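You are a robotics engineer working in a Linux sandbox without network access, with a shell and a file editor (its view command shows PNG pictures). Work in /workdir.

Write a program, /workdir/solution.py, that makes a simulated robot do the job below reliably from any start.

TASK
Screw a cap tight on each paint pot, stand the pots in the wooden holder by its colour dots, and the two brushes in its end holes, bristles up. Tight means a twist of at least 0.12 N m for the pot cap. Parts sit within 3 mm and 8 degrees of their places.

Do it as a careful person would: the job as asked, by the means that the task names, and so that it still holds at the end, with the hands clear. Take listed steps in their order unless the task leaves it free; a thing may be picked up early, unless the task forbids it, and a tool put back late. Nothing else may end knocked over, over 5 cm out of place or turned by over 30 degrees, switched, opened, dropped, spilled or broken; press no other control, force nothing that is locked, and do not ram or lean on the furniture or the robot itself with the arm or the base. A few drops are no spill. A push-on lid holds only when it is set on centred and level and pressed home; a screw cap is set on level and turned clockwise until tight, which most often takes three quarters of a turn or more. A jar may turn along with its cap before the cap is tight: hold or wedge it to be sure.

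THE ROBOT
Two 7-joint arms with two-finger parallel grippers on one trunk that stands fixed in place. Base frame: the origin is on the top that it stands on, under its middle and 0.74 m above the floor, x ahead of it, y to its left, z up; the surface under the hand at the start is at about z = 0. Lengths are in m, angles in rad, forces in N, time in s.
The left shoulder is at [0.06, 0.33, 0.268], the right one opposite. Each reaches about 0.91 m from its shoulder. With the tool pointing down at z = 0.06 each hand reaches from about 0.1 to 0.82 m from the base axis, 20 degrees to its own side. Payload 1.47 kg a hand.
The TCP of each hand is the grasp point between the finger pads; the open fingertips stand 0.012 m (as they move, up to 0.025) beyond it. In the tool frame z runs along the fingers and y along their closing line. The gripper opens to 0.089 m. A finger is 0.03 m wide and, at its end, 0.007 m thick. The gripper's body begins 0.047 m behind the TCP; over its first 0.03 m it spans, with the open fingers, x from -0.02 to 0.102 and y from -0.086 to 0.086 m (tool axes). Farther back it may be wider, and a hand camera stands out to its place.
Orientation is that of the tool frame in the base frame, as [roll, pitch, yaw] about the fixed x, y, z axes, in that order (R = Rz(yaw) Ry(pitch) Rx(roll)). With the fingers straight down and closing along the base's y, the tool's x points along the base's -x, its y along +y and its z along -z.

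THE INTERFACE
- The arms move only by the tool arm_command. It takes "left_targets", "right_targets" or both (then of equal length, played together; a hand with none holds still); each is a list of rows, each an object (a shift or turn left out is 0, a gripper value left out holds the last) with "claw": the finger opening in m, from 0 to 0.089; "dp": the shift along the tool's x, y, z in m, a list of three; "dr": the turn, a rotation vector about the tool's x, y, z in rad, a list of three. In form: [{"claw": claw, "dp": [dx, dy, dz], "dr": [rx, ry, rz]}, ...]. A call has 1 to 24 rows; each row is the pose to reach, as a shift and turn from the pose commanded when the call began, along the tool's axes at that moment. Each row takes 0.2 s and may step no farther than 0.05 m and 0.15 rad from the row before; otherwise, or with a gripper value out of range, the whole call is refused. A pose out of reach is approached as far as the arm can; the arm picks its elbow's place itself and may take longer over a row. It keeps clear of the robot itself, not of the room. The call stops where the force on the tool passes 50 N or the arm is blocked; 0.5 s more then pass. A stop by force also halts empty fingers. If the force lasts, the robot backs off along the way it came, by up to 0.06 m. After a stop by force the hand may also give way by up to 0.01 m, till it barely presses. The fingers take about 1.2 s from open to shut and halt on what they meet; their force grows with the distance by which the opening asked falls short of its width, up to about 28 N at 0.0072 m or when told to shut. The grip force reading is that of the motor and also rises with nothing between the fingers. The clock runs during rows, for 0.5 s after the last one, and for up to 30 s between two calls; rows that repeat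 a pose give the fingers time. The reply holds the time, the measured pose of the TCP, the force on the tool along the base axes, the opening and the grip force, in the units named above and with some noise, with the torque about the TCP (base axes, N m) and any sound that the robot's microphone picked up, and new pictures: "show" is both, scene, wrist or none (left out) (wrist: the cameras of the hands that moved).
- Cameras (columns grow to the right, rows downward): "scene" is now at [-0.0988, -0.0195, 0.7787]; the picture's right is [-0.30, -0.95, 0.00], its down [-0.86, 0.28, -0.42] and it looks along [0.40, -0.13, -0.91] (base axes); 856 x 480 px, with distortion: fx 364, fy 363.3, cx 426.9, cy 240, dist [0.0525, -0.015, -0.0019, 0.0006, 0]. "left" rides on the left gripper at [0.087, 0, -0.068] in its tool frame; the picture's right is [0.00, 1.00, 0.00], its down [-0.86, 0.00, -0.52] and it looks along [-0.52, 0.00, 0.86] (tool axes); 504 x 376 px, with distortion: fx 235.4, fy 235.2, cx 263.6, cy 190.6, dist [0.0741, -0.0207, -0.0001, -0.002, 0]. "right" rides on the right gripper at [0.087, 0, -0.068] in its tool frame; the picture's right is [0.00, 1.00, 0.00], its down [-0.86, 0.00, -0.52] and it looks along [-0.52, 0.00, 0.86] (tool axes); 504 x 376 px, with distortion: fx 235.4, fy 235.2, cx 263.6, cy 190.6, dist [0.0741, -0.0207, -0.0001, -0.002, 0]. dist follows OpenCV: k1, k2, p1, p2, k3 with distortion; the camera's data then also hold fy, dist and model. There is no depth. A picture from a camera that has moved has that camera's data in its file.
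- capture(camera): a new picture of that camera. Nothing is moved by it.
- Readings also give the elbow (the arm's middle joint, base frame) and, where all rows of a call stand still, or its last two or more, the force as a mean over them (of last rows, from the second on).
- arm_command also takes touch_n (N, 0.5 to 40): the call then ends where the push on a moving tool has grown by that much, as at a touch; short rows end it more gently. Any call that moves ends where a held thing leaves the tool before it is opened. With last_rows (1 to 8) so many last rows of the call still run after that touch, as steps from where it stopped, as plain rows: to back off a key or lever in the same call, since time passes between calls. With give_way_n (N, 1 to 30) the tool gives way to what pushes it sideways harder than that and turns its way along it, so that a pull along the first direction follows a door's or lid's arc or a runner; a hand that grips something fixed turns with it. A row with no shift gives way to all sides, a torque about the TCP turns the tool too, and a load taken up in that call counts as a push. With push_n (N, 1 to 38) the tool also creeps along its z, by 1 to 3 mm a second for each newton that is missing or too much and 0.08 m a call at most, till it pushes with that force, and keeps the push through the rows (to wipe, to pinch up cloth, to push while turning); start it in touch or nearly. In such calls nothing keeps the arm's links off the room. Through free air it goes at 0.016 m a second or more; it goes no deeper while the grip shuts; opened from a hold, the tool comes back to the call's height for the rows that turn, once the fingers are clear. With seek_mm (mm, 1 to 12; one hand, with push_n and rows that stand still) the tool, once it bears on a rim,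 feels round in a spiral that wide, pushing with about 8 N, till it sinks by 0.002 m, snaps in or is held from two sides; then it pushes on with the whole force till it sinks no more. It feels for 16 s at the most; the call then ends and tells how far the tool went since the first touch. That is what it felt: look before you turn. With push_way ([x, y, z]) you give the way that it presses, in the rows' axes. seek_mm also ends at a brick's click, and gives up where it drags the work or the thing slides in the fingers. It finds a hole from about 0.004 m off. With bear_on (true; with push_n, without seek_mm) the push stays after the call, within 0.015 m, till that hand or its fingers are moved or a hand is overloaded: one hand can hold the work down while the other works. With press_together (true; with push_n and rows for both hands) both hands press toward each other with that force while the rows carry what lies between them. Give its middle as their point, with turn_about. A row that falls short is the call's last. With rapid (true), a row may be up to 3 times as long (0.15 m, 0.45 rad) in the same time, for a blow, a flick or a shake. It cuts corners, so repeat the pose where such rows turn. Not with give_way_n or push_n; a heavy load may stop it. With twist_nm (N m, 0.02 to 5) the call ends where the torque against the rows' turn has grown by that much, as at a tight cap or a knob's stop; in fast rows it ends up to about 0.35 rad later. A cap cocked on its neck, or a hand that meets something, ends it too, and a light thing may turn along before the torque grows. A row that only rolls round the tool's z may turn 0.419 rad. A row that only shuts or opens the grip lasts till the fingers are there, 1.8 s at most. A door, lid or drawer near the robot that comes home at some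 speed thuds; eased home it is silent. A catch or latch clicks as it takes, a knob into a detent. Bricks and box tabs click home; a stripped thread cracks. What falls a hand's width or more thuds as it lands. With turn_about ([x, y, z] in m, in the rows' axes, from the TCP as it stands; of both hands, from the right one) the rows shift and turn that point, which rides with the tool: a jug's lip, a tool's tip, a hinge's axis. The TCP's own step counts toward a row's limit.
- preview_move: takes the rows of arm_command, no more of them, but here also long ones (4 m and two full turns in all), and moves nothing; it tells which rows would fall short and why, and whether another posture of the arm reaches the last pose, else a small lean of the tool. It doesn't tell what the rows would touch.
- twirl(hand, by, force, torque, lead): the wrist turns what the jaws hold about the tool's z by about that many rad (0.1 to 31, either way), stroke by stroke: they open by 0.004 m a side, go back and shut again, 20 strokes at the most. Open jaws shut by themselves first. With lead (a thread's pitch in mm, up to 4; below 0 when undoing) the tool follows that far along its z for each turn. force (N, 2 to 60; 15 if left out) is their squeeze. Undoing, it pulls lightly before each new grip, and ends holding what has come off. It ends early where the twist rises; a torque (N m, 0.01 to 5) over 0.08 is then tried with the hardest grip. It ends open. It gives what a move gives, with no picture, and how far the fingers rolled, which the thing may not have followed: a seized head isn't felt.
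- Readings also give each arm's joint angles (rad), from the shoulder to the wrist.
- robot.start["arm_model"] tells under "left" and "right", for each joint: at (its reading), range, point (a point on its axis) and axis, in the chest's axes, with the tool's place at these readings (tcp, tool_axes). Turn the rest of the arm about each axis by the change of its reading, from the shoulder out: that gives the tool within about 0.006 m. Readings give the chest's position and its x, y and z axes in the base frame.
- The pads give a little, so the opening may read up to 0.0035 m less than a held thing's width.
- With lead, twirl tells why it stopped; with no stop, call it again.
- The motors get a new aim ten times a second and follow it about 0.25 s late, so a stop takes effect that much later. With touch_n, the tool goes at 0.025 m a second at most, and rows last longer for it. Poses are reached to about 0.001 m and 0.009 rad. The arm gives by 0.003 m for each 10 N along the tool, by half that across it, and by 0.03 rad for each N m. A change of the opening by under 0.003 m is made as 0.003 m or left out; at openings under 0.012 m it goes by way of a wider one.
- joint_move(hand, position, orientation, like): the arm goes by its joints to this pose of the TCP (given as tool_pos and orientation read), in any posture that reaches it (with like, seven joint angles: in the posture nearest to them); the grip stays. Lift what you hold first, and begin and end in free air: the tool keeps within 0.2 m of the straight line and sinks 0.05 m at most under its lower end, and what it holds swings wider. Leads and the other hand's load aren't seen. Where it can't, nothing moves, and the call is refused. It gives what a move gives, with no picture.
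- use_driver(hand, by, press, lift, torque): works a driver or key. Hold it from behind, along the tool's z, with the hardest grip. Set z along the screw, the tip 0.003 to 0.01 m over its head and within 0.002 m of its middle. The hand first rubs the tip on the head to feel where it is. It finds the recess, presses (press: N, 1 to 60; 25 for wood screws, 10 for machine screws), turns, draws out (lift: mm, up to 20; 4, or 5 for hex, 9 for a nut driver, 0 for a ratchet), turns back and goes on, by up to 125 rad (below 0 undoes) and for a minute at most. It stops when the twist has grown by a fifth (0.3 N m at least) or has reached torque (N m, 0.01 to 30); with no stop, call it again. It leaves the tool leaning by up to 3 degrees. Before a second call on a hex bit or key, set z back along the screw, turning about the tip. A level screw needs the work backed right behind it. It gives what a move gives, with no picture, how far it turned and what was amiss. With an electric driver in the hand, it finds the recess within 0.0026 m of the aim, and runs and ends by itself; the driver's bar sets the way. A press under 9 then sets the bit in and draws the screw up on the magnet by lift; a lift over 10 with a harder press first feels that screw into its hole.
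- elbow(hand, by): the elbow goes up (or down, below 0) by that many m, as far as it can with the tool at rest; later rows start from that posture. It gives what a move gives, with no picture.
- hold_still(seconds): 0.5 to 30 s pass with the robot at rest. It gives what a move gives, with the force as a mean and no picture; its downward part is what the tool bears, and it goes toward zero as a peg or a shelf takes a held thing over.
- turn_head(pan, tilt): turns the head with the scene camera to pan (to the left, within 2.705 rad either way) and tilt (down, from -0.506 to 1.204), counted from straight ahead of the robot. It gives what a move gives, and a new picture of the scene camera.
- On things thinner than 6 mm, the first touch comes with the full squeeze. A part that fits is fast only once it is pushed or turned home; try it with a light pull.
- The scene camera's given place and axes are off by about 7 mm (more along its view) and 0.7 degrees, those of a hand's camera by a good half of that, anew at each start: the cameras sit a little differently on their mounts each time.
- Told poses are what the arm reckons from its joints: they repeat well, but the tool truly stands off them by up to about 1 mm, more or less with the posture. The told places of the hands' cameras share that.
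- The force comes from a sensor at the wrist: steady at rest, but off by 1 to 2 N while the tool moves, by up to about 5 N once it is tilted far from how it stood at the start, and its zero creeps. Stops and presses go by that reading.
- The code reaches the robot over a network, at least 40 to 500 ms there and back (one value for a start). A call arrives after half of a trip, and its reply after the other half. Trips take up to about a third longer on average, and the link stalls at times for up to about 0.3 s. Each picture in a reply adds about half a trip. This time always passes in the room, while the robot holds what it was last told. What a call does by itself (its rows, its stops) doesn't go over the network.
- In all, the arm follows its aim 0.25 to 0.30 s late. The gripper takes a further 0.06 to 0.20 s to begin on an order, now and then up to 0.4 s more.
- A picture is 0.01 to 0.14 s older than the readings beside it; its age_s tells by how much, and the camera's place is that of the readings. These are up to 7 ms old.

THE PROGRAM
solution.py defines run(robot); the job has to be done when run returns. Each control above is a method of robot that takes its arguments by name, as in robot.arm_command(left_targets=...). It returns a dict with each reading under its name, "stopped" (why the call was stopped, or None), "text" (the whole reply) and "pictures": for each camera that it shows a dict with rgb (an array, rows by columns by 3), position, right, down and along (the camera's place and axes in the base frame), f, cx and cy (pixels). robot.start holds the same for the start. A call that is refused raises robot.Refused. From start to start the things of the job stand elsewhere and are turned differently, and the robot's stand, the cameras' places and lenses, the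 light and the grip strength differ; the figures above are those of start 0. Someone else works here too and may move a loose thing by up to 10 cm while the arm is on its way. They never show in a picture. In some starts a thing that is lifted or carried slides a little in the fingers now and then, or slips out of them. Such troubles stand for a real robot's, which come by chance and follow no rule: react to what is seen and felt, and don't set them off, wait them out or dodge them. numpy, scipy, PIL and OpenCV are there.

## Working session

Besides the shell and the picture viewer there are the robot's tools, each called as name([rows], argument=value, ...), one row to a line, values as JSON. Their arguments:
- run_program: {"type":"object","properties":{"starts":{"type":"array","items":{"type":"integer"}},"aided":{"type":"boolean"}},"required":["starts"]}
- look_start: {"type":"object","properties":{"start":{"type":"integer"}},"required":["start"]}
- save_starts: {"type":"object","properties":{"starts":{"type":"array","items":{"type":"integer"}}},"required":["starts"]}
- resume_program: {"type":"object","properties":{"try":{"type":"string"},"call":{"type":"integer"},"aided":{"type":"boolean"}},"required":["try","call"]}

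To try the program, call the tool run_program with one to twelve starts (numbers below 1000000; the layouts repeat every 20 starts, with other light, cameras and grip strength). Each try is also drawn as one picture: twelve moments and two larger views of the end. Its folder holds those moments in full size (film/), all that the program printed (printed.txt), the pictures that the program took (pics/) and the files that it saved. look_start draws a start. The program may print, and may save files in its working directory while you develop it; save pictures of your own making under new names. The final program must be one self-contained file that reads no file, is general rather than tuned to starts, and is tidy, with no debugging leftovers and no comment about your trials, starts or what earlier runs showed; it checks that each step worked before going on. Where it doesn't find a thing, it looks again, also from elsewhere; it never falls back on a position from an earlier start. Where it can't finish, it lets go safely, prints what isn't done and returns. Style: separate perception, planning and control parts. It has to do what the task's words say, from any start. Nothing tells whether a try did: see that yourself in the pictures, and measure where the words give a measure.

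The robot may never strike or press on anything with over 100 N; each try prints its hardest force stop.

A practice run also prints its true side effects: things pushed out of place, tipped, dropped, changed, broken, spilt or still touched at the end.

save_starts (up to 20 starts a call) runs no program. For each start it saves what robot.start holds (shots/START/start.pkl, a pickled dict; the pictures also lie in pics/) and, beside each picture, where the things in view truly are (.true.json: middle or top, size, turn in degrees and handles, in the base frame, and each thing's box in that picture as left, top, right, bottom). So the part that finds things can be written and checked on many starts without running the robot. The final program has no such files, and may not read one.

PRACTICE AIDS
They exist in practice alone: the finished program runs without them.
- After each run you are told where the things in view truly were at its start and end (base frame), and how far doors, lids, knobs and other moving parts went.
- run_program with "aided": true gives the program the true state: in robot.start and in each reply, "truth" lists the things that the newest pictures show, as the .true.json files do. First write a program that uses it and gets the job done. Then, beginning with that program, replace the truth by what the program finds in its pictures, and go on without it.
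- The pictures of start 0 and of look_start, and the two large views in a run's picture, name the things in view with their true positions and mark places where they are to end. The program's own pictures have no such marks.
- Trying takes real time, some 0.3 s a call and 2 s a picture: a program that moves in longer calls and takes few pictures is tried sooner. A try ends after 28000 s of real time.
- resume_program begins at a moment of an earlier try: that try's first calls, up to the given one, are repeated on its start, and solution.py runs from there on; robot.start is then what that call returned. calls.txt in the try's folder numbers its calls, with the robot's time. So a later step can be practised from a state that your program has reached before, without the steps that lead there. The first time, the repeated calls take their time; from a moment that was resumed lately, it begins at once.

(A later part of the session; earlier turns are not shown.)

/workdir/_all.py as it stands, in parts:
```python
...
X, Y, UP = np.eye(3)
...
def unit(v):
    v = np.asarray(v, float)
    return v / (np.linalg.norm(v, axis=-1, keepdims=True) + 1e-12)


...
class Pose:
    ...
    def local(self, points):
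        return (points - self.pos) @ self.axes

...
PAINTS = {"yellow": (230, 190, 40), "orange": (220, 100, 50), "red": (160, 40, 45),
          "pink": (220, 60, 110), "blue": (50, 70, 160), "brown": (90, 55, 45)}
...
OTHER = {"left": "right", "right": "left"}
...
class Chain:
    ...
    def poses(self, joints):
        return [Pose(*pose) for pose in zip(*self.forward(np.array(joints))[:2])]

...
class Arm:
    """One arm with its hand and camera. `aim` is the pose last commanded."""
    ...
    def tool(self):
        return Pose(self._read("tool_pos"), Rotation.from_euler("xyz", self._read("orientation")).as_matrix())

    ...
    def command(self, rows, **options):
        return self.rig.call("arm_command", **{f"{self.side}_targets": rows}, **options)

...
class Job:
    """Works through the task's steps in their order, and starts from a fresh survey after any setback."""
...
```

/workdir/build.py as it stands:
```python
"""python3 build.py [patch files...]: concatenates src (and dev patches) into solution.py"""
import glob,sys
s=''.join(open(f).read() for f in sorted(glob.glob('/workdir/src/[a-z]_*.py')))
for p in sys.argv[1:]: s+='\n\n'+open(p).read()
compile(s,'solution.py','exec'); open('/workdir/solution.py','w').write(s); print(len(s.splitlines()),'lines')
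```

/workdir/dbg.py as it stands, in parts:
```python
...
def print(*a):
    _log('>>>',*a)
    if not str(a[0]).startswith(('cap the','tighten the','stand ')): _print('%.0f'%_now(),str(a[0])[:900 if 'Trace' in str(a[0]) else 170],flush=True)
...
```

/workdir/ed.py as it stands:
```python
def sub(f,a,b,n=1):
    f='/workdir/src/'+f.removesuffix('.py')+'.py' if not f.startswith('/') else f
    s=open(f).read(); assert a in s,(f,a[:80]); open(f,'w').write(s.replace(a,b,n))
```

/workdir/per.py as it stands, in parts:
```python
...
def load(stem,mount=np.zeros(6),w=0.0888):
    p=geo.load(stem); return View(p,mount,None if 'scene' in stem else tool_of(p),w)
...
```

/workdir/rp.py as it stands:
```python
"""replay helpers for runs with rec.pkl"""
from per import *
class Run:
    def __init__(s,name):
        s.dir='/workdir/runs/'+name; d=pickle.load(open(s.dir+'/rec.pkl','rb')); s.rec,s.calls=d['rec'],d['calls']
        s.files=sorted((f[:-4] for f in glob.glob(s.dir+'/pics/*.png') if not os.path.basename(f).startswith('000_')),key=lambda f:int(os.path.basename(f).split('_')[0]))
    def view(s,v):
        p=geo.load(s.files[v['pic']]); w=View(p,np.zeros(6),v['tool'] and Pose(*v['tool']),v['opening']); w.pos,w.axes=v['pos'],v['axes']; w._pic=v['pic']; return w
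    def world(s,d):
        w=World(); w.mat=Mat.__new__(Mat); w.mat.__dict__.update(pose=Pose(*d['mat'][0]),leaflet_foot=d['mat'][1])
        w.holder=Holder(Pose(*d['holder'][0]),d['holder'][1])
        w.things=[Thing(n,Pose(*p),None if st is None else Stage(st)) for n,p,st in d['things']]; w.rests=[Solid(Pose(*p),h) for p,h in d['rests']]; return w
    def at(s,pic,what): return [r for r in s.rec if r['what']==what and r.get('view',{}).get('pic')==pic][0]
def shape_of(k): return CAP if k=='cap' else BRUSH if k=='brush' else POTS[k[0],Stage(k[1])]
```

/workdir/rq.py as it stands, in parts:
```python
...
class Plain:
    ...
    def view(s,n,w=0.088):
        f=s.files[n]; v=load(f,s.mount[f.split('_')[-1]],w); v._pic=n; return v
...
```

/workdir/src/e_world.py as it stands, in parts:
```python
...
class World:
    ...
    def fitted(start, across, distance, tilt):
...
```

```bash
cd /workdir && N=0 timeout 280 python3 t_rp.py grip 0 $(cd runs; ls -d 032_*) | cut -c1-160; python3 - <<'E'
from ed import sub
sub('e_world',"""    Edges behind the thing can lead a fit astray, so a grip that has been `measured` is kept while it explains the
    picture about as well. One picture tells little about distance; that changes only if the thing has plainly slid.
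    A cap's outline is much the same at any tilt, so it keeps the tilt at which it was taken.
""","""    Edges behind the thing can lead a fit astray, so a grip that has been `measured` is kept while it explains the
    picture about as well. One picture tells little about depth, so unless the thing has plainly slid, the first one
    trusts the height at which it was taken, and later ones trust its distance from the camera.
    A cap's outline is much the same at any tilt, so it keeps the tilt at which it was taken.
""")
sub('e_world',"""    def fitted(start, across, distance, tilt):
        sight = unit((view.tool.local(view.pos) - start.pos) * [1, 0, 1])
        axes = view.tool.axes @ np.c_[np.cross(Y, sight), Y, sight]
        aside = min(across, 0.0004)
        shifts, tilts = (across, aside, distance), (12 * aside, tilt, 12 * aside)
""","""    def fitted(start, across, depth, tilt):
        trusted = unit((view.tool.local(view.pos) - start.pos if measured else UP @ view.tool.axes) * [1, 0, 1])
        axes = view.tool.axes @ np.c_[np.cross(Y, trusted), Y, trusted]
        aside = min(across, 0.0004)
        shifts, tilts = (across, aside, depth), (12 * aside, tilt, 12 * aside)
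""")
E
python3 build.py && N=12 timeout 280 python3 t_rp.py grip 0 $(cd runs; ls -d 032_*) | cut -c1-160
```

```text
cap 290 rms [1.07 1.   0.64]
brush 85 rms [1.17 1.33 0.8 ]
pot 452 rms [0.83 0.95 0.65]
bad 105 of 827 time 0.17
changed Counter({'pot': 30, 'cap': 14, 'brush': 1})
2180 lines
032_start301 21 cap None  t0 [-1.31  1.89 -0.08] true tilt 2 capz 0
032_start301 25 cap None  t0 [-2.16  0.57 -0.46] true tilt 0 capz 0
032_start301 36 cap None  t0 [-1.13 -2.22 -1.01] true tilt 0 capz 0
032_start301 38 cap None  t0 [-0.22 -2.69  0.17] true tilt 0 capz 0
032_start301 54 pink None  t0 [-0.51  2.32 -0.85] true tilt 0 capz 18
032_start301 100 brush None  t90 [-2.63 -0.46 -0.63] true tilt 90 capz 0
032_start301 106 brush None  t0 [-1.08  2.25 -0.79] true tilt 0 capz 0
032_start301 107 brush None  t0 [-0.49  2.33 -0.09] true tilt 1 capz 0
032_start302 22 cap None  t0 [-1.79  1.81 -0.97] true tilt 0 capz 0
032_start302 23 cap None  t0 [-1.03  2.03 -0.34] true tilt 0 capz 0
032_start302 41 cap None  t0 [-2.87  1.38 -1.44] true tilt 0 capz 0
032_start302 42 cap None  t1 [-1.45  1.85 -0.9 ] true tilt 0 capz 0
cap 290 rms [1.02 0.99 0.61]
brush 85 rms [1.14 1.33 0.78]
pot 452 rms [0.82 0.93 0.59]
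bad 89 of 827 time 0.17
changed Counter({'pot': 21, 'cap': 14, 'brush': 1})
```

```bash
cd /workdir && cat > p_drop.py <<'E'
_fol=Arm.follow
_D={'rng':None,'left':{'cap':2,'brush':2,'pot':2}}
def _follow(self,poses,**o):
    if _D['rng'] is None: _D['rng']=np.random.default_rng(int(self.rig.robot.start['pictures']['scene']['rgb'].sum())%100000)
    rng=_D['rng']
    if self.load and not o and len(poses)>1 and not self.rig.arms[OTHER[self.side]].shut:
        kind='pot' if self.load.thing.name in PAINTS else self.load.thing.name
        if _D['left'][kind] and rng.random()<{'cap':0.07,'pot':0.045,'brush':0.25}[kind]:
            _D['left'][kind]-=1; k=int(rng.integers(1,len(poses))); _fol(self,poses[:k])
            print('DROP %s at %s'%(self.load.thing,(self.tool@self.load.grip).pos*1e3))
            self.command([{'claw':self.opening+0.008}]); self.command([{'claw':0.0}])
            return _fol(self,poses[k:])
    return _fol(self,poses,**o)
Arm.follow=_follow
Job.PATIENCE=14
E
rm -rf src_bak8; cp -r src src_bak8; python3 build.py dbg.py p_drop.py
```

```text
2294 lines
```

run_program(starts=[404,402,413,416,409,405], aided=true)

```text
start 404: the program ran to its end; ended at 1400 s after 788 calls; force stops 0; side effects: none; picture: runs/033_start404/film.png
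truly, at the start (base frame, m): paint pot middle [0.438, -0.055, 0.031], turned -177.0 degrees; paint pot middle [0.448, 0.143, 0.031], turned 170.0 degrees; paint pot middle [0.478, -0.242, 0.031], turned 81.0 degrees; paint pot middle [0.431, 0.011, 0.031], turned -45.0 degrees; paint pot middle [0.433, -0.129, 0.031], turned 10.0 degrees; paint pot middle [0.422, 0.091, 0.031], turned 99.0 degrees; chubby brush middle [0.358, 0.21, 0.025], turned -90.0 degrees; chubby brush middle [0.358, -0.26, 0.025], turned -90.0 degrees; pot cap middle [0.193, 0.189, 0.014], turned 149.0 degrees; pot cap middle [0.233, 0.079, 0.016], turned -116.0 degrees; pot cap middle [0.254, 0.009, 0.016], turned 170.0 degrees; pot cap middle [0.188, -0.053, 0.013], turned -140.0 degrees; pot cap middle [0.191, -0.161, 0.013], turned 33.0 degrees; pot cap middle [0.231, -0.223, 0.016], turned -24.0 degrees; paint holder middle [0.357, -0.025, 0.021], turned -90.0 degrees; paints project board middle [0.462, -0.025, 0.013], turned -90.0 degrees
truly, at the end (base frame, m): paint pot middle [0.364, 0.08, 0.037], turned -147.0 degrees; paint pot middle [0.364, 0.037, 0.037], turned -174.0 degrees; paint pot middle [0.363, -0.005, 0.037], turned -169.0 degrees; paint pot middle [0.363, -0.047, 0.037], turned -30.0 degrees; paint pot middle [0.363, -0.088, 0.037], turned 70.0 degrees; paint pot middle [0.364, -0.13, 0.037], turned 99.0 degrees; chubby brush middle [0.377, 0.21, 0.025], turned -79.0 degrees; chubby brush middle [0.363, -0.173, 0.086], turned 31.0 degrees; pot cap middle [0.364, 0.037, 0.055], turned 109.0 degrees; pot cap middle [0.364, -0.13, 0.055], turned 48.0 degrees; pot cap middle [0.363, -0.047, 0.055], turned -10.0 degrees; pot cap middle [0.364, 0.08, 0.055], turned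 115.0 degrees; pot cap middle [0.363, -0.088, 0.055], turned -58.0 degrees; pot cap middle [0.363, -0.005, 0.055], turned -64.0 degrees; blue tape gun middle [0.313, 0.677, 0.029], turned 5.0 degrees
1056 DROP brush at [357.  210.2  37.9]
1062 DROP brush at [382.7 210.1 111.3]
1065 setback while trying to stand a brush in the first end hole: the brush slipped out of the fingers
1113 setback while trying to stand a brush in the first end hole: there is no way to move the brush
1143 setback while trying to stand a brush in the first end hole: there is no way to move the brush
1199 setback while trying to stand a brush in the first end hole: there is no way to move the brush
1246 setback while trying to stand a brush in the first end hole: there is no way to move the brush
1278 setback while trying to stand a brush in the first end hole: there is no way to move the brush
1400 not done: stand a brush in the first end hole

start 402: the program ran to its end; ended at 1894 s after 975 calls; force stops 0; side effects: none; picture: runs/033_start402/film.png
truly, at the start (base frame, m): paint pot middle [0.488, -0.05, 0.031], turned 131.0 degrees; paint pot middle [0.459, 0.146, 0.031], turned -86.0 degrees; paint pot middle [0.427, -0.19, 0.031], turned 155.0 degrees; paint pot middle [0.485, 0.018, 0.031], turned 61.0 degrees; paint pot middle [0.459, -0.127, 0.031], turned -103.0 degrees; paint pot middle [0.459, 0.078, 0.031], turned -74.0 degrees; chubby brush middle [0.358, 0.21, 0.025], turned -90.0 degrees; chubby brush middle [0.358, -0.26, 0.025], turned -90.0 degrees; pot cap middle [0.216, 0.144, 0.016], turned -179.0 degrees; pot cap middle [0.231, 0.077, 0.016], turned 107.0 degrees; pot cap middle [0.289, -0.003, 0.016], turned -79.0 degrees; pot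 cap middle [0.291, -0.068, 0.016], turned -174.0 degrees; pot cap middle [0.241, -0.125, 0.016], turned 16.0 degrees; pot cap middle [0.282, -0.209, 0.016], turned -152.0 degrees; paint holder middle [0.357, -0.025, 0.021], turned -90.0 degrees; paints project board middle [0.462, -0.025, 0.013], turned -90.0 degrees
truly, at the end (base frame, m): paint pot middle [0.366, 0.079, 0.037], turned 94.0 degrees; paint pot middle [0.366, 0.037, 0.037], turned -72.0 degrees; paint pot middle [0.365, -0.005, 0.037], turned -164.0 degrees; paint pot middle [0.366, -0.048, 0.037], turned 101.0 degrees; paint pot middle [0.364, -0.088, 0.037], turned 26.0 degrees; paint pot middle [0.365, -0.131, 0.037], turned -43.0 degrees; chubby brush middle [0.366, 0.123, 0.086], turned -105.0 degrees; chubby brush middle [0.364, -0.174, 0.086], turned 31.0 degrees; pot cap middle [0.366, 0.037, 0.055], turned 1.0 degrees; pot cap middle [0.365, -0.131, 0.055], turned -57.0 degrees; pot cap middle [0.366, -0.048, 0.055], turned 110.0 degrees; pot cap middle [0.366, 0.079, 0.055], turned -46.0 degrees; pot cap middle [0.364, -0.088, 0.055], turned -19.0 degrees; pot cap middle [0.365, -0.005, 0.055], turned 84.0 degrees; blue tape gun middle [0.313, 0.677, 0.029], turned 5.0 degrees
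964 setback while trying to stand the red pot in the holder: the red pot slipped out of the fingers
1083 DROP blue pot at [ 401.1 -102.1   99.5]
1088 setback while trying to stand the blue pot in the holder: the blue pot slipped out of the fingers
1195 setback while trying to stand the blue pot in the holder: the blue pot slipped out of the fingers
1276 DROP blue pot at [263.9  72.6  80.1]
1281 setback while trying to stand the blue pot in the holder: the blue pot slipped out of the fingers
1346 setback while trying to stand the blue pot in the holder: there is no way to move the blue pot
1509 DROP brush at [370.  210.1  94.4]
1513 setback while trying to stand a brush in the first end hole: the brush slipped out of the fingers
1575 DROP brush at [360.5 188.3  45.5]
1579 setback while trying to stand a brush in the first end hole: the brush slipped out of the fingers
1645 setback while trying to stand a brush in the first end hole: joint_move was refused: it found no way there; nothing moved
1716 setback while trying to stand a brush in the first end hole: joint_move was refused: it found no way there; nothing moved
1894 all done

start 413: the program ran to its end; ended at 2625 s after 1199 calls; force stops 0; side effects: none; picture: runs/033_start413/film.png
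truly, at the start (base frame, m): paint pot middle [0.459, -0.059, 0.031], turned -90.0 degrees; paint pot middle [0.459, 0.146, 0.031], turned -86.0 degrees; paint pot middle [0.444, -0.203, 0.031], turned 13.0 degrees; paint pot middle [0.459, 0.009, 0.031], turned -80.0 degrees; paint pot middle [0.468, -0.111, 0.031], turned -18.0 degrees; paint pot middle [0.459, 0.078, 0.031], turned -74.0 degrees; chubby brush middle [0.358, 0.21, 0.025], turned -90.0 degrees; chubby brush middle [0.358, -0.26, 0.025], turned -90.0 degrees; pot cap middle [0.204, 0.162, 0.016], turned -138.0 degrees; pot cap middle [0.214, 0.085, 0.016], turned -160.0 degrees; pot cap middle [0.278, 0.04, 0.016], turned -17.0 degrees; pot cap middle [0.199, -0.048, 0.016], turned 85.0 degrees; pot cap middle [0.265, -0.127, 0.016], turned -110.0 degrees; pot cap middle [0.203, -0.147, 0.016], turned 31.0 degrees; paint holder middle [0.357, -0.025, 0.021], turned -90.0 degrees; paints leaflet middle [0.621, -0.025, 0.142], turned -90.0 degrees
truly, at the end (base frame, m): paint pot middle [0.364, 0.121, 0.037], turned -133.0 degrees; paint pot middle [0.46, 0.144, 0.031], turned -38.0 degrees; paint pot middle [0.441, -0.208, 0.031], turned 40.0 degrees; paint pot middle [0.365, 0.075, 0.045], turned -172.0 degrees; paint pot middle [0.466, -0.114, 0.031], turned -3.0 degrees; paint pot middle [0.457, 0.076, 0.031], turned -44.0 degrees; chubby brush middle [0.358, 0.21, 0.025], turned -90.0 degrees; chubby brush middle [0.358, -0.26, 0.025], turned -90.0 degrees; pot cap middle [0.46, 0.144, 0.049], turned 60.0 degrees; pot cap middle [0.457, 0.076, 0.049], turned 35.0 degrees; pot cap middle [0.365, 0.091, 0.039], turned -11.0 degrees; pot cap middle [0.364, 0.121, 0.055], turned -168.0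 degrees; pot cap middle [0.466, -0.114, 0.049], turned 70.0 degrees; pot cap middle [0.441, -0.208, 0.049], turned -107.0 degrees; blue tape gun middle [0.313, 0.677, 0.029], turned 5.0 degrees
169 DROP yellow pot at [300.9 -46.5 174.6]
174 setback while trying to tighten the yellow pot: the yellow pot slipped out of the fingers
278 DROP cap at [202.4 160.6  28.7]
281 setback while trying to cap the orange pot: the cap slipped out of the fingers
580 DROP cap at [276.8  39.9  42.6]
584 setback while trying to cap the pink pot: the cap slipped out of the fingers
765 DROP pink pot at [361.2 -15.5 164.4]
770 setback while trying to tighten the pink pot: the pink pot slipped out of the fingers
876 lay a fallen or cocked cap flat
921 setback while trying to lay a fallen or cocked cap flat: the cap slipped out of the fingers
1300 setback while trying to stand the yellow pot in the holder: the yellow pot met something over its place
1492 setback while trying to stand the orange pot in the holder: the orange pot met something over its place
1648 setback while trying to stand the orange pot in the holder: the orange pot met something over its place
1804 setback while trying to stand the orange pot in the holder: the orange pot met something over its place
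1964 setback while trying to stand the orange pot in the holder: the orange pot met something over its place
2122 setback while trying to stand the orange pot in the holder: the orange pot met something over its place
2285 setback while trying to stand the orange pot in the holder: the orange pot met something over its place
2448 setback while trying to stand the red pot in the holder: the red pot could not be lined up
2612 setback while trying to stand the red pot in the holder: the red pot could not be lined up
2625 not done: cap the pink pot; tighten the pink pot; stand the orange pot in the holder; stand the red pot in the holder; stand the pink pot in the holder; stand the blue po

start 416: the program ran to its end; ended at 1434 s after 708 calls; force stops 0; side effects: none; picture: runs/033_start416/film.png
truly, at the start (base frame, m): paint pot middle [0.409, -0.059, 0.031], turned -90.0 degrees; paint pot middle [0.409, 0.146, 0.031], turned -86.0 degrees; paint pot middle [0.438, -0.201, 0.031], turned -59.0 degrees; paint pot middle [0.408, 0.038, 0.031], turned -34.0 degrees; paint pot middle [0.409, -0.127, 0.031], turned -103.0 degrees; paint pot middle [0.436, 0.094, 0.031], turned 176.0 degrees; chubby brush middle [0.308, 0.21, 0.025], turned -90.0 degrees; chubby brush middle [0.308, -0.26, 0.025], turned -90.0 degrees; pot cap middle [0.205, 0.178, 0.016], turned -82.0 degrees; pot cap middle [0.214, 0.077, 0.016], turned 130.0 degrees; pot cap middle [0.15, 0.021, 0.016], turned -123.0 degrees; pot cap middle [0.234, -0.064, 0.016], turned 165.0 degrees; pot cap middle [0.215, -0.127, 0.016], turned -110.0 degrees; pot cap middle [0.184, -0.229, 0.016], turned -32.0 degrees; paints leaflet middle [0.571, -0.025, 0.142], turned -90.0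 degrees; paints project board middle [0.412, -0.025, 0.013], turned -90.0 degrees
truly, at the end (base frame, m): paint pot middle [0.314, 0.079, 0.037], turned 149.0 degrees; paint pot middle [0.315, 0.038, 0.037], turned -57.0 degrees; paint pot middle [0.314, -0.005, 0.037], turned -11.0 degrees; paint pot middle [0.313, -0.046, 0.037], turned 12.0 degrees; paint pot middle [0.314, -0.089, 0.037], turned -29.0 degrees; paint pot middle [0.314, -0.13, 0.037], turned -118.0 degrees; chubby brush middle [0.316, 0.123, 0.086], turned 165.0 degrees; chubby brush middle [0.313, -0.172, 0.086], turned 30.0 degrees; pot cap middle [0.315, 0.038, 0.055], turned 113.0 degrees; pot cap middle [0.314, -0.13, 0.055], turned -7.0 degrees; pot cap middle [0.313, -0.046, 0.055], turned 73.0 degrees; pot cap middle [0.314, 0.079, 0.055], turned -151.0 degrees; pot cap middle [0.314, -0.089, 0.055], turned 159.0 degrees; pot cap middle [0.314, -0.005, 0.055], turned -149.0 degrees; blue tape gun middle [0.263, 0.677, 0.029], turned 5.0 degrees
737 setback while trying to cap the blue pot: the cap is not where it was
1434 all done

start 409: the program ran to its end; ended at 1986 s after 962 calls; force stops 1, the hardest at 55 N; side effects: none; picture: runs/033_start409/film.png
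truly, at the start (base frame, m): paint pot middle [0.459, -0.109, 0.031], turned -90.0 degrees; paint pot middle [0.481, 0.125, 0.031], turned -33.0 degrees; paint pot middle [0.459, -0.231, 0.031], turned 114.0 degrees; paint pot middle [0.459, -0.041, 0.031], turned -80.0 degrees; paint pot middle [0.459, -0.177, 0.031], turned -103.0 degrees; paint pot middle [0.459, 0.028, 0.031], turned -74.0 degrees; chubby brush middle [0.358, 0.16, 0.025], turned -90.0 degrees; chubby brush middle [0.358, -0.31, 0.025], turned -90.0 degrees; pot cap middle [0.24, 0.132, 0.016], turned 44.0 degrees; pot cap middle [0.287, 0.045, 0.016], turned 170.0 degrees; pot cap middle [0.216, -0.001, 0.016], turned 160.0 degrees; pot cap middle [0.257, -0.109, 0.016], turned -150.0 degrees; pot cap middle [0.265, -0.177, 0.016], turned -110.0 degrees; pot cap middle [0.221, -0.243, 0.016], turned -152.0 degrees; paints leaflet middle [0.621, -0.075, 0.142], turned -90.0 degrees; paint holder middle [0.357, -0.075, 0.021], turned -90.0 degrees
truly, at the end (base frame, m): paint pot middle [0.364, 0.03, 0.037], turned -46.0 degrees; paint pot middle [0.364, -0.013, 0.037], turned -104.0 degrees; paint pot middle [0.365, -0.055, 0.037], turned -157.0 degrees; paint pot middle [0.365, -0.097, 0.037], turned -76.0 degrees; paint pot middle [0.365, -0.139, 0.037], turned -25.0 degrees; paint pot middle [0.459, 0.028, 0.031], turned -74.0 degrees; chubby brush middle [0.416, 0.164, 0.015], turned 149.0 degrees; chubby brush middle [0.358, -0.31, 0.025], turned -90.0 degrees; pot cap middle [0.364, -0.013, 0.055], turned 123.0 degrees; pot cap middle [0.249, -0.025, 0.026], turned 112.0 degrees; pot cap middle [0.365, -0.097, 0.055], turned -46.0 degrees; pot cap middle [0.364, 0.03, 0.055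], turned 60.0 degrees; pot cap middle [0.365, -0.139, 0.055], turned 163.0 degrees; pot cap middle [0.365, -0.055, 0.055], turned 151.0 degrees; blue tape gun middle [0.313, 0.627, 0.029], turned 5.0 degrees
307 DROP orange pot at [476.4 125.6  45.4]
312 setback while trying to tighten the orange pot: the orange pot slipped out of the fingers
412 DROP orange pot at [324.4  -6.1 194.2]
418 setback while trying to tighten the orange pot: the orange pot slipped out of the fingers
588 setback while trying to cap the red pot: the left fingers shut to 0.0000 m, not on what was meant
1079 DROP cap at [426.1  25.   84.2]
1083 setback while trying to cap the brown pot: the cap slipped out of the fingers
1119 lay a fallen or cocked cap flat
1154 setback while trying to lay a fallen or cocked cap flat: the cap is not where it was
1188 lay a fallen or cocked cap flat
1279 lay a fallen or cocked cap flat
1319 setback while trying to lay a fallen or cocked cap flat: joint_move was refused: it found no way there; nothing moved
1362 lay a fallen or cocked cap flat
1403 setback while trying to lay a fallen or cocked cap flat: joint_move was refused: it found no way there; nothing moved
1445 lay a fallen or cocked cap flat
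1485 setback while trying to lay a fallen or cocked cap flat: joint_move was refused: it found no way there; nothing moved
1526 lay a fallen or cocked cap flat
1565 DROP cap at [251.6 -18.5  52.9]
1569 setback while trying to lay a fallen or cocked cap flat: the cap slipped out of the fingers
1779 DROP brush at [375.3  89.6 147.3]
1783 setback while trying to stand a brush in the first end hole: the brush slipped out of the fingers
1817 setback while trying to stand a brush in the first end hole: there is no way to move the brush
1867 setback while trying to stand a brush in the first end hole: there is no way to move the brush
1917 setback while trying to stand a brush in the first end hole: there is no way to move the brush
1964 setback while trying to stand a brush in the first end hole: there is no way to move the brush
1986 not done: lay a fallen or cocked cap flat; cap the brown pot; tighten the brown pot; stand the brown pot in the holder; stand a brush in the first end hole; stand a brush

start 405: the program ran to its end; ended at 1412 s after 795 calls; force stops 0; side effects: none; picture: runs/033_start405/film.png
truly, at the start (base frame, m): paint pot middle [0.459, -0.059, 0.031], turned -90.0 degrees; paint pot middle [0.459, 0.146, 0.031], turned -86.0 degrees; paint pot middle [0.433, -0.19, 0.031], turned -18.0 degrees; paint pot middle [0.459, 0.009, 0.031], turned -80.0 degrees; paint pot middle [0.459, -0.127, 0.031], turned -103.0 degrees; paint pot middle [0.471, 0.088, 0.031], turned -57.0 degrees; chubby brush middle [0.358, 0.21, 0.025], turned -90.0 degrees; chubby brush middle [0.358, -0.26, 0.025], turned -90.0 degrees; pot cap middle [0.255, 0.193, 0.016], turned -85.0 degrees; pot cap middle [0.203, 0.089, 0.016], turned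 122.0 degrees; pot cap middle [0.282, 0.056, 0.016], turned -150.0 degrees; pot cap middle [0.257, -0.059, 0.016], turned -150.0 degrees; pot cap middle [0.237, -0.134, 0.016], turned -169.0 degrees; pot cap middle [0.256, -0.195, 0.016], turned -70.0 degrees; paints leaflet middle [0.621, -0.025, 0.142], turned -90.0 degrees; paint holder middle [0.357, -0.025, 0.021], turned -90.0 degrees
truly, at the end (base frame, m): paint pot middle [0.365, 0.081, 0.037], turned -60.0 degrees; paint pot middle [0.365, 0.039, 0.037], turned -57.0 degrees; paint pot middle [0.365, -0.005, 0.037], turned 71.0 degrees; paint pot middle [0.365, -0.047, 0.037], turned -50.0 degrees; paint pot middle [0.365, -0.089, 0.037], turned -57.0 degrees; paint pot middle [0.366, -0.129, 0.037], turned 3.0 degrees; chubby brush middle [0.364, 0.123, 0.086], turned -62.0 degrees; chubby brush middle [0.365, -0.173, 0.086], turned 30.0 degrees; pot cap middle [0.365, 0.039, 0.055], turned 108.0 degrees; pot cap middle [0.365, -0.047, 0.055], turned -59.0 degrees; pot cap middle [0.366, -0.129, 0.055], turned 91.0 degrees; pot cap middle [0.365, 0.081, 0.055], turned 45.0 degrees; pot cap middle [0.365, -0.089, 0.055], turned 72.0 degrees; pot cap middle [0.365, -0.005, 0.055], turned -146.0 degrees; blue tape gun middle [0.313, 0.677, 0.029], turned 5.0 degrees
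444 setback while trying to cap the pink pot: the left fingers shut to 0.0000 m, not on what was meant
515 DROP cap at [201.9  88.7  29. ]
519 setback while trying to cap the pink pot: the cap slipped out of the fingers
1122 DROP brush at [372.5 144.7 147.3]
1126 setback while trying to stand a brush in the first end hole: the brush slipped out of the fingers
1157 setback while trying to stand a brush in the first end hole: there is no way to move the brush
1195 setback while trying to stand a brush in the first end hole: there is no way to move the brush
1260 DROP brush at [345.9 252.7  41.5]
1264 setback while trying to stand a brush in the first end hole: the brush slipped out of the fingers
1412 all done
```

```bash
cd /workdir && python3 build.py >/dev/null; for s in 404 409 405; do echo == $s; grep -E 'DROP brush|^ +brush|brush.*no way|track.*brush' runs/033_start$s/log.txt | awk '/DROP/{f=1} f' | cut -c1-130 | head -11; done; cat t_plan.py | head -60
```

```text
== 404
1056.2 #611  >>> DROP brush at [357.  210.2  37.9]
1061.7 #616    >>> DROP brush at [382.7 210.1 111.3]
         brush [376.9 210.   24.7] t82 err [-0.1 -0.  -0.3] tilt 82
         brush [ 355.6 -260.2   24.7] t90 err [-2.4 -0.2 -0.3] tilt 90
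1112.7 #643  track: p114 brush [376.5 210.3  24.1] t83 err [-0.5  0.3 -0.9] tilt 82
1112.7 #643  >>> setback while trying to stand a brush in the first end hole: there is no way to move the brush
         brush [376.8 210.4  24.4] t82 err [-0.2  0.4 -0.6] tilt 82
         brush [ 355.6 -260.2   24.7] t90 err [-2.4 -0.2 -0.3] tilt 90
1143.0 #663  >>> setback while trying to stand a brush in the first end hole: there is no way to move the brush
         brush [376.7 210.   24.8] t81 err [-0.3 -0.  -0.2] tilt 82
         brush [ 355.7 -260.1   24.7] t90 err [-2.3 -0.1 -0.3] tilt 90
== 409
1778.9 #879    >>> DROP brush at [375.3  89.6 147.3]
         brush [415.2 163.1  15.1] t90 err [-0.8 -0.9  0.1] tilt 90
         brush [ 357.  -311.5   26.1] t90 err [-1.  -1.5  1.1] tilt 90
1817.2 #903  >>> setback while trying to stand a brush in the first end hole: there is no way to move the brush
         brush [415.1 163.4  15.1] t90 err [-0.9 -0.6  0.1] tilt 90
         brush [ 357.1 -312.1   24.7] t90 err [-0.9 -2.1 -0.3] tilt 90
1866.8 #922  >>> setback while trying to stand a brush in the first end hole: there is no way to move the brush
         brush [415.1 163.3  15.1] t90 err [-0.9 -0.7  0.1] tilt 90
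         brush [ 357.  -311.8   24.7] t90 err [-1.  -1.8 -0.3] tilt 90
1916.9 #941  >>> setback while trying to stand a brush in the first end hole: there is no way to move the brush
         brush [415.1 163.3  15.1] t90 err [-0.9 -0.7  0.1] tilt 90
== 405
1122.5 #640    >>> DROP brush at [372.5 144.7 147.3]
         brush [ 357.1 -260.1   24.7] t90 err [-0.9 -0.1 -0.3] tilt 90
         brush [344.9 258.8   6.1] t90 err [-0.1  6.8 -8.9] tilt 90
1157.0 #664  >>> setback while trying to stand a brush in the first end hole: there is no way to move the brush
         brush [ 357.2 -260.1   24.7] t90 err [-0.8 -0.1 -0.3] tilt 90
         brush [344.  252.9   7.3] t96 err [-1.   0.9 -7.7] tilt 90
1194.8 #683  >>> setback while trying to stand a brush in the first end hole: there is no way to move the brush
         brush [ 357.1 -260.2   24.7] t90 err [-0.9 -0.2 -0.3] tilt 90
         brush [346.4 251.3  15.1] t90 err [ 1.4 -0.7  0.1] tilt 90
1252.3 #707  track: p143 brush [345.3 252.8  15.1] t90 err [0.3 0.8 0.1] tilt 90
1259.5 #711  >>> DROP brush at [345.9 252.7  41.5]
from per import *
class FA:
    def __init__(s,q,tool): s.joints=q; s.tool=tool; s.opening=0.05; s.load=None
    hang=Arm.hang
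def setup(n):
    st=pickle.load(open(f'shots/{n}/start.pkl','rb')); T=TRUTH[n]
    b=[x for x in T if 'brush' in x['name']]; H=np.mean([x['centre'] for x in b],0)-[0.001,0,0]
    w=World(); w.mat=Mat(level_pose(H[0]+0.105,H[1],MAT_TOP),0.064); w.holder=Holder(level_pose(H[0],H[1],HOLDER_TOP),list(PAINTS))
    pots=sorted([x for x in T if x['name']=='paint pot'],key=lambda x:-x['centre'][1])
    for p,x in zip(['orange','brown','pink','yellow','blue','red'],pots): w.things.append(Thing(p,level_pose(*x['centre']),Stage.OPEN))
    for x in T:
        if 'cap' in x['name']:
            t=math.radians(x['tilt']); c=np.array(x['centre'])
            if t>0:
                e=H[0]-0.16; d=(0.009/math.sin(t)); c=np.array([e,c[1],0.009])+(0.017-d)*np.array([math.cos(t),0,math.sin(t)])+0.0065*np.array([-math.sin(t),0,math.cos(t)])
            else: c[2]=0.0065+0.009*(c[2]>0.01)
            w.things.append(Thing('cap',Pose.along(c,np.array([-math.sin(t),0,math.cos(t)]))))
        if 'brush' in x['name']:
            w.things.append(Thing('brush',Pose.along(np.array([*x['centre'][:2],0.0246]),X)))
            w.rests+=[Solid(level_pose(x['centre'][0]-0.071+a,x['centre'][1],0.013),(0.004,0.014,0.013)) for a in (0.012,0.095)]
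    arms={s:FA(np.zeros(7),None) for s in OUTWARD}; P=Planner(st,w,arms)
    for s in arms: arms[s].joints=P.parks[s].joints; arms[s].tool=P.parks[s].tool
    return w,P,arms
def desc(r):
    return f"{r.side[0]} az{math.degrees(azimuth_of(r.tool.axes[:,0])):.0f} tilt{180-math.degrees(r.tool.tilt):.0f} c{r.cost:.2f} o{r.opening*1e3:.0f}"
def goto(P,arms,r,rise,low):
    a=arms[r.side]; g=drawn_back(r.tool,r.tool.pos[2]+rise) if not a.load else r.tool.shifted(rise*UP)
    try: q,bj=P.route(r,g); h='J'*bj+'h%.2f'%P.chains[r.side].poses(q)[-1].pos[2]+'V'*(len(q)-2)
    except Setback:
        h='NOPATH'; from t_dbg import who; ch=P.chains[r.side]; on=np.r_[hand_spheres(a.opening),load_spheres(a.load.thing.shape,a.load.grip)] if a.load else hand_spheres(a.opening)
        s,e=ch.solve([drawn_back(a.tool,0.14),drawn_back(g,0.14)],[a.joints,r.joints])[0]
        for q in np.linspace(s,e,7): print('NO      ',q,ch.forward(q[None])[0][0]*1e3,who(P,r.side,q,on,arms[OTHER[r.side]].joints))
    a.joints=P.chains[r.side].solve([g],[r.joints])[0][0]; a.tool=g; return h
def home(P,arms):
    for s in arms: arms[s].joints=P.parks[s].joints; arms[s].tool=P.parks[s].tool; arms[s].load=None
def xfer(w,P,arms,th,seat,relay=True):
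    home(P,arms); t=time.time(); pre=f"  {th} {th.pose.pos[:2]*1e3} t{math.degrees(th.pose.tilt):.0f}"
    try: r=P.transfer(th,seat)
    except Setback:
        print(pre,'NO DIRECT'); fs=P.relay(th)
        if not relay or th.name=='brush': return
        xfer(w,P,arms,th,fs,False); return xfer(w,P,arms,th,seat,False)
    h1=goto(P,arms,r,0.06,0.17); arms[r.side].tool=drawn_back(r.tool,r.tool.pos[2]+0.04) if th.name=='cap' else r.tool.shifted(0.04*UP); grip=r.tool.inverse()@th.pose; w.things.remove(th); a=arms[r.side]; a.load=Load(th,grip,r); a.opening=th.shape.width
    pl,_=P.delivery(r.side,seat); h2=goto(P,arms,pl,seat.depth+0.022,0.17*(th.name=='brush'))
    th.pose=seat.pose_for(th.shape); w.things.append(th)
    print(pre,desc(r),h1,'g',grip.pos*1e3,'->',desc(pl),h2,pl.joints if th.name=='brush' else '','%.1fs'%(time.time()-t))
if __name__=='__main__':
  np.set_printoptions(precision=1)
  for n in map(int,sys.argv[1:]):
    w,P,arms=setup(n); print('layout',n)
    for paint in PAINTS:
        pot=w.named(paint)[0]; caps=w.named('cap'); pots=[o for o in w.things if o.stage==Stage.OPEN]
        D=np.array([[norm(c.pose.pos-o.pose.pos) for c in caps] for o in pots]); cap=caps[dict(zip(*linear_sum_assignment(D**2)))[pots.index(pot)]]
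        xfer(w,P,arms,cap,Seat.on_pot(pot)); w.things.remove(cap); pot.restage(Stage.CAPPED); home(P,arms)
        r=P.screwing(pot); h=goto(P,arms,r,0.04,0.17); pot.restage(Stage.SCREWED); grip=r.tool.inverse()@pot.pose
        w.things.remove(pot); arms[r.side].load=Load(pot,grip,r); v=P.vise(r.side,pot,grip); h2=goto(P,arms,v,0,0); foot=v.tool.place(grip.pos)-pot.shape.length/2*UP
        sr=P.steadying(OTHER[r.side],foot,0.11); h3=goto(P,arms,sr,0,0.17); w.things.append(pot)
        print('     screw',desc(r),'sweep %.1f'%r.sweep,h,'vise',desc(v),'%.1f'%v.sweep,h2,desc(sr),sr.joints,h3)
    for paint,s in zip(PAINTS,SOCKETS): xfer(w,P,arms,w.named(paint)[0],Seat.in_holder(w.holder,s))
    for b,hh in zip(sorted(w.named('brush'),key=lambda b:-b.pose.pos[1]),END_HOLES): xfer(w,P,arms,b,Seat.in_holder(w.holder,hh))
```

```bash
cd /workdir && cat src/f_chain.py; sed -n '/^def fingertip/,$p' src/a_base.py | head -60
```

```text
# ======================================================================================
# Planning
# ======================================================================================

OUTWARD = {"left": 1, "right": -1}
OTHER = {"left": "right", "right": "left"}
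# The part of each joint's range that plans use, and the zone at its ends that they shun.
JOINT_LOW = np.array([-2.8, -1.3, -2.8, 0.9, -2.8, -0.6, -2.95])
JOINT_HIGH = np.array([2.8, 1.5, 2.8, 3.06, 2.8, 2.8, 2.95])
JOINT_SHUN = np.array([0.5, 0.4, 0.5, 0.4, 0.5, 0.8, 0.7])
WRIST_ROLL = 2.7            # how far the last joint may go in a stroke of screwing
VISE_OPENING = 0.06         # of the fingers round a pot that is held in the air
ARMS_APART = 0.02           # the robot itself keeps its arms about this much farther apart than the spheres below
SAFE_HEIGHT = 0.075         # whatever is this high clears any pot
JUMP_HEIGHT = 0.17          # moves by the joints begin and end at least this high
HEAD_POST = [Solid(level_pose(0, 0, 0.04), (0.057, 0.057, 0.045), cylinder=True),
             Solid(level_pose(-0.03, 0, 0.098), (0.11, 0.032, 0.018)),
             Solid(level_pose(0, 0, 0.45), (0.045, 0.045, 0.35), cylinder=True)]
WALL_BESIDE_MAT = 0.33      # on the right there is a wall, on the left a neighbour's low things
HAND_BODY = np.array([(0.0, y, -0.072, 0.03) for y in (-0.058, -0.03, 0.0, 0.03, 0.058)]
                     + [(0.05, 0.0, -0.08, 0.033), (0.085, 0.0, -0.078, 0.033)]
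                     + [(x, y, -0.083, 0.006) for x, y, _ in 0.05 * spokes(12)]
                     + [(0.0, 0.0, z, 0.055) for z in (-0.11, -0.15, -0.2, -0.25)])
FOREARM = np.array([(share, 0.06) for share in (0.0, 0.25, 0.5, 0.75, 1.0)])      # share of its length, radius
UPPER_ARM = np.array([(0.0, 0.035, 0.075), (0.2, 0.06, 0.05), (0.4, 0.06, 0.05)]         # share, offset inward, radius
                     + [(share, 0.0, 0.055) for share in (0.45, 0.7, 0.95)])
FINGERS_BULK = np.array([(0.0, y, z, 0.025) for y in (-0.035, 0.035) for z in (-0.03, 0.0)])


def hand_spheres(opening):
    """The hand as spheres (x, y, z, radius) in the tool's frame; the fingers are points."""
    fingers = [(x, side * (opening / 2 + out), fingertip(opening) - behind, 0.0)
               for side in (1, -1) for behind in (0.0, 0.012, 0.024, 0.04, 0.06)
               for out in (0.0, finger_thickness(behind)) for x in np.linspace(-1, 1, 5) * FINGER_HALF_WIDTH]
    return np.r_[fingers, HAND_BODY]


def load_spheres(shape, grip):
    heights = np.linspace(-0.5, 0.5, 2 + int(shape.length / 0.02)) * shape.length
    points = (heights[:, None, None] * UP + shape.radius * spokes(10)).reshape(-1, 3)
    return np.c_[grip.place(points), np.zeros(len(points))]


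class Chain:
    """The kinematics of one arm; all methods work on many postures at once."""

    def __init__(self, start, side):
        model = start["arm_model"][side]
        chest = Pose(np.array(start["chest position"]), np.array(start["chest axes"]).T)
        self.zero = np.array(model["at"])
        self.pivots = chest.place(np.array(model["point"]))
        self.spindles = unit(np.array(model["axis"]) @ chest.axes.T)
        self.tool = chest @ Pose(np.array(model["tcp"]), np.array(model["tool_axes"]).T)
        self.shoulder = self.pivots[0]
        self.inward = -OUTWARD[side]
        self.column = [Solid(level_pose(*at_height(self.shoulder + ahead * X, half[2])), half, cylinder=True)
                       for ahead, half in ((0.007, (0.075, 0.075, 0.05)), (0.0, (0.06, 0.06, 0.165)))]

    def forward(self, joints):
        """The tool's positions and axes, and a point on and the direction of each joint's axis."""
        shift, spin = np.zeros((len(joints), 3)), np.tile(np.eye(3), (len(joints), 1, 1))
        pivots, spindles = [], []
        for pivot, spindle, angles in zip(self.pivots, self.spindles, (joints - self.zero).T):
            pivots.append(spin @ pivot + shift)
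            spindles.append(spin @ spindle)
            spin = spin @ Rotation.from_rotvec(np.outer(angles, spindle)).as_matrix()
            shift = pivots[-1] - spin @ pivot
        return spin @ self.tool.pos + shift, spin @ self.tool.axes, np.stack(pivots, 1), np.stack(spindles, 1)

    def poses(self, joints):
        return [Pose(*pose) for pose in zip(*self.forward(np.array(joints))[:2])]

    def solve(self, tools, seeds, free_elbow=False):
        """The joint angles near the seeds for these tool poses, and which of them were reached."""
        pos, axes = stacked(tools)
        joints = np.array(seeds, float)
        for _ in range(30):
            at, facing, pivots, spindles = self.forward(joints)
            miss = np.c_[pos - at, 0.15 * np.cross(facing, axes, axis=1).sum(2)]
            reached = (np.linalg.norm(miss, axis=1) < 1e-4) & (np.sum(facing * axes, (1, 2)) > 2)
            if reached.all():
                break
            rates = np.concatenate([np.cross(spindles, at[:, None] - pivots), 0.3 * spindles], 2)
            rates[:, 2] *= free_elbow
            damped = rates.transpose(0, 2, 1) @ rates + 1e-4 * np.eye(6)
            step = (rates @ np.linalg.solve(damped, miss[..., None]))[..., 0]
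            joints += step / np.maximum(np.abs(step).max(1, keepdims=True) / 0.4, 1)
        return joints, reached

    def posture(self, tools):
        """For each tool pose the easiest posture with the elbow up, and its strain (infinite if there is none)."""
        pos, axes = stacked(tools)
        wrist = pos - 0.25 * axes[:, :, 2] - self.shoulder
        trials = []
        for forearm_roll in (0.0, 1.7, -1.7) if np.min(-axes[:, 2, 2]) < 0.8 else (0.0,):
            seeds = np.tile([0.0, 0.0, 0.0, 2.3, forearm_roll, 1.0, 0.0], (len(tools), 1))
            seeds[:, 0] = self.spindles[0, 2] * np.arctan2(wrist[:, 1], wrist[:, 0])
            _, facing, _, spindles = self.forward(seeds)
            sine = np.einsum("nij,ni->n", np.cross(facing[:, :, :2], axes[:, :, :2], axis=1), spindles[:, 6])
            seeds[:, 6] = np.arctan2(sine, np.sum(facing[:, :, :2] * axes[:, :, :2], (1, 2)))
            joints, reached = self.solve(tools, seeds)
            joints = wrap(joints)
            trials.append((joints, np.where(reached, self.strain(joints), np.inf)))
        joints, strain = (np.array(part) for part in zip(*trials))
        best = strain.argmin(0), range(len(tools))
        return joints[best], strain[best]

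    @staticmethod
    def strain(joints):
        margin = np.minimum(joints - JOINT_LOW, JOINT_HIGH - joints)
        stretch = np.maximum(joints[..., 1], 0.0)
        strain = np.sum(ramp(margin, JOINT_SHUN, 0.0) ** 2, -1) + 0.05 * np.abs(joints[..., 4]) + 0.8 * stretch ** 2
        return np.where(margin.min(-1) > 0, strain, np.inf)

    def spheres(self, joints, on_tool):
        """Centres and radii of spheres that cover the hand, the forearm and, last, the upper arm."""
        pos, axes, pivots, spindles = self.forward(joints)
        shoulder, elbow, wrist = pivots[:, 1], pivots[:, 3], pivots[:, 5]
        links = ([wrist + share * (elbow - wrist) for share, _ in FOREARM]
                 + [shoulder + share * (pivots[:, 2] - shoulder) + offset * self.inward * spindles[:, 1]
                    for share, offset, _ in UPPER_ARM])
        centres = np.concatenate([pos[:, None] + on_tool[:, :3] @ axes.transpose(0, 2, 1), np.stack(links, 1)], 1)
        return centres, np.r_[on_tool[:, 3], FOREARM[:, -1], UPPER_ARM[:, -1]]
def fingertip(opening):
    """How far the fingertips stand beyond the TCP: they swing on links of 55 mm."""
    return math.sqrt(0.055 ** 2 - (opening / 2 - 0.0089) ** 2) - 0.030


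def finger_thickness(behind_tip):
    return np.interp(behind_tip, [0.0, 0.012, 0.035, 0.058, 0.085], [0.007, 0.009, 0.014, 0.034, 0.042])
```

```bash
cd /workdir && awk '/DROP pink/{f=1} f' runs/033_start413/log.txt | grep -v -e travel -e withdraw -e ' brush ' -e 'stop arm' | grep -v -E '^ +(yellow|orange|red|blue|brown) pot' | cut -c1-150 | head -42;  awk '/DROP pink/{f=1} f' runs/033_start413/log.txt | grep -B12 -m1 'met something' | grep -v travel | cut -c1-150
```

```text
 765.2 #435    >>> DROP pink pot at [361.2 -15.5 164.4]
 766.5 #436    SOUND heard: thud
 769.7 #438  >>> setback while trying to tighten the pink pot: the pink pot slipped out of the fingers
 769.7 #438  recover 
 769.7 #438    unload 
 778.0 #442  survey 
 801.4 #460    take_stock: holder [356.8 -25.   33. ] -0.2
         cap [ 263.8 -127.4   15.5] t0 err [-1.2 -0.4 -0.5] tilt 0
         cap [214.2  85.8  15.5] t0 err [ 0.2  0.8 -0.5] tilt 0
         cap [365.   13.7  54.2] t49 err [-0.  -0.3  0.2] tilt 50
 835.3 #469    take_stock: holder [356.8 -25.   33. ] -0.2
         cap [ 263.9 -127.3   15.5] t0 err [-1.1 -0.3 -0.5] tilt 0
         cap [214.2  86.   15.5] t0 err [ 0.2  1.  -0.5] tilt 0
         cap [364.8  11.4  53. ] t29 err [-0.2 -2.6 -1. ] tilt 50
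 875.9 #478    take_stock: holder [356.8 -25.   33. ] -0.2
         cap [ 263.9 -127.3   15.5] t0 err [-1.1 -0.3 -0.5] tilt 0
         cap [214.1  85.9  15.5] t0 err [ 0.1  0.9 -0.5] tilt 0
         cap [364.7  13.6  53.7] t48 err [-0.3 -0.4 -0.3] tilt 50
 875.9 #478  >>> lay a fallen or cocked cap flat
 875.9 #478  set_aside 
 912.9 #483    track: p98 cap [365.1  13.4  53.7] t48 err [ 0.1 -0.6 -0.3] tilt 50
 920.1 #486    clasp: left 0.0343 tool [364.7  27.4  67.5]
 921.4 #487  >>> setback while trying to lay a fallen or cocked cap flat: the cap slipped out of the fingers
 921.4 #487  recover 
 921.4 #487    unload 
 929.1 #491  survey 
 952.3 #509    take_stock: holder [356.8 -25.4  33. ] -0.2
         cap [ 264.  -127.7   15.5] t0 err [-1.  -0.7 -0.5] tilt 0
         cap [214.3  86.   15.5] t0 err [ 0.3  1.  -0.5] tilt 0
 985.1 #518    take_stock: holder [356.8 -25.4  33. ] -0.2
         cap [214.3  86.   15.5] t0 err [ 0.3  1.  -0.5] tilt 0
         cap [ 264.  -127.6   15.5] t0 err [-1.  -0.6 -0.5] tilt 0
1023.0 #527    take_stock: holder [356.8 -25.4  33. ] -0.2
         cap [ 264.  -127.6   15.5] t0 err [-1.  -0.6 -0.5] tilt 0
         cap [214.2  85.9  15.5] t0 err [ 0.2  0.9 -0.5] tilt 0
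1023.0 #527  >>> cap the blue pot
1057.3 #531  track: p116 cap [ 264.2 -127.7   15.5] t0 err [-0.8 -0.7 -0.5] tilt 0
1063.1 #534  clasp: right 0.0341 tool [ 264.5 -127.7   35.4]
1064.3 #536  check_load: p117 grip [ 0.2 -0.7 19.9] z [  0.   -0.1 -57.3] cap [ 263.7 -128.8   55.7] t0 err [-0.3 -0.8 -0.3] tilt 0
1067.4 #538  check_load: p118 grip [ 0.2 -0.7 19.9] z [  0.   -0.1 -57.3] cap [ 467.7 -112.1   81.6] t0 err [-0.3 -1.1 -0.4] tilt 0
1067.4 #538  track: p118 blue pot0 [ 467.4 -111.9   31. ] t0 err [-0.6 -0.9 -0. ] tilt 0
1069.1 #540  check_load: p119 grip [ 0.2 -0.7 19.9] z [  0.   -0.1 -57.3] cap [ 467.  -112.2   62.7] t0 err [ 0.  -1.2 -0.3] tilt 0
1279.4 #668  check_load: p135 grip [-0.6  0.5 32.6] z [  0.5  -0.  -57.3] brown pot4 [459.   76.5  56.3] t0 err [1.  0.5 0.1] tilt 1 capz 18
1281.9 #669  lower: True off [-0.8  0.3 -0.4]
1284.2 #671  >>> stand the yellow pot in the holder
1290.8 #676  track: p136 yellow pot4 [306.5 -57.7  32.1] t0 err [ 0.5  0.3 -0.1] tilt 0 capz 18
1295.3 #679  clasp: left 0.0341 tool [306.6 -57.8  64.1]
1296.5 #681  check_load: p137 grip [ 0.2  0.5 31.9] z [  0.5  -0.1 -57.3] yellow pot4 [306.3 -57.9  72.5] t1 err [0.3 0.1 0.3] tilt 0 capz 18
1298.7 #683  SLID [ 1.4 -0.2 -0.5] 6 deg
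1298.7 #683  check_load: p138 grip [ 1.7  0.3 31.4] z [ -5.8   0.  -57. ] yellow pot4 [367.2  77.2  87.8] t7 err [ 1.1  1.1 -0.4] tilt 8 capz 18
1298.7 #683  track_holder: p138 [357.3 -24.2  33. ] -0.16
1300.3 #684  >>> setback while trying to stand the yellow pot in the holder: the yellow pot met something over its place
```

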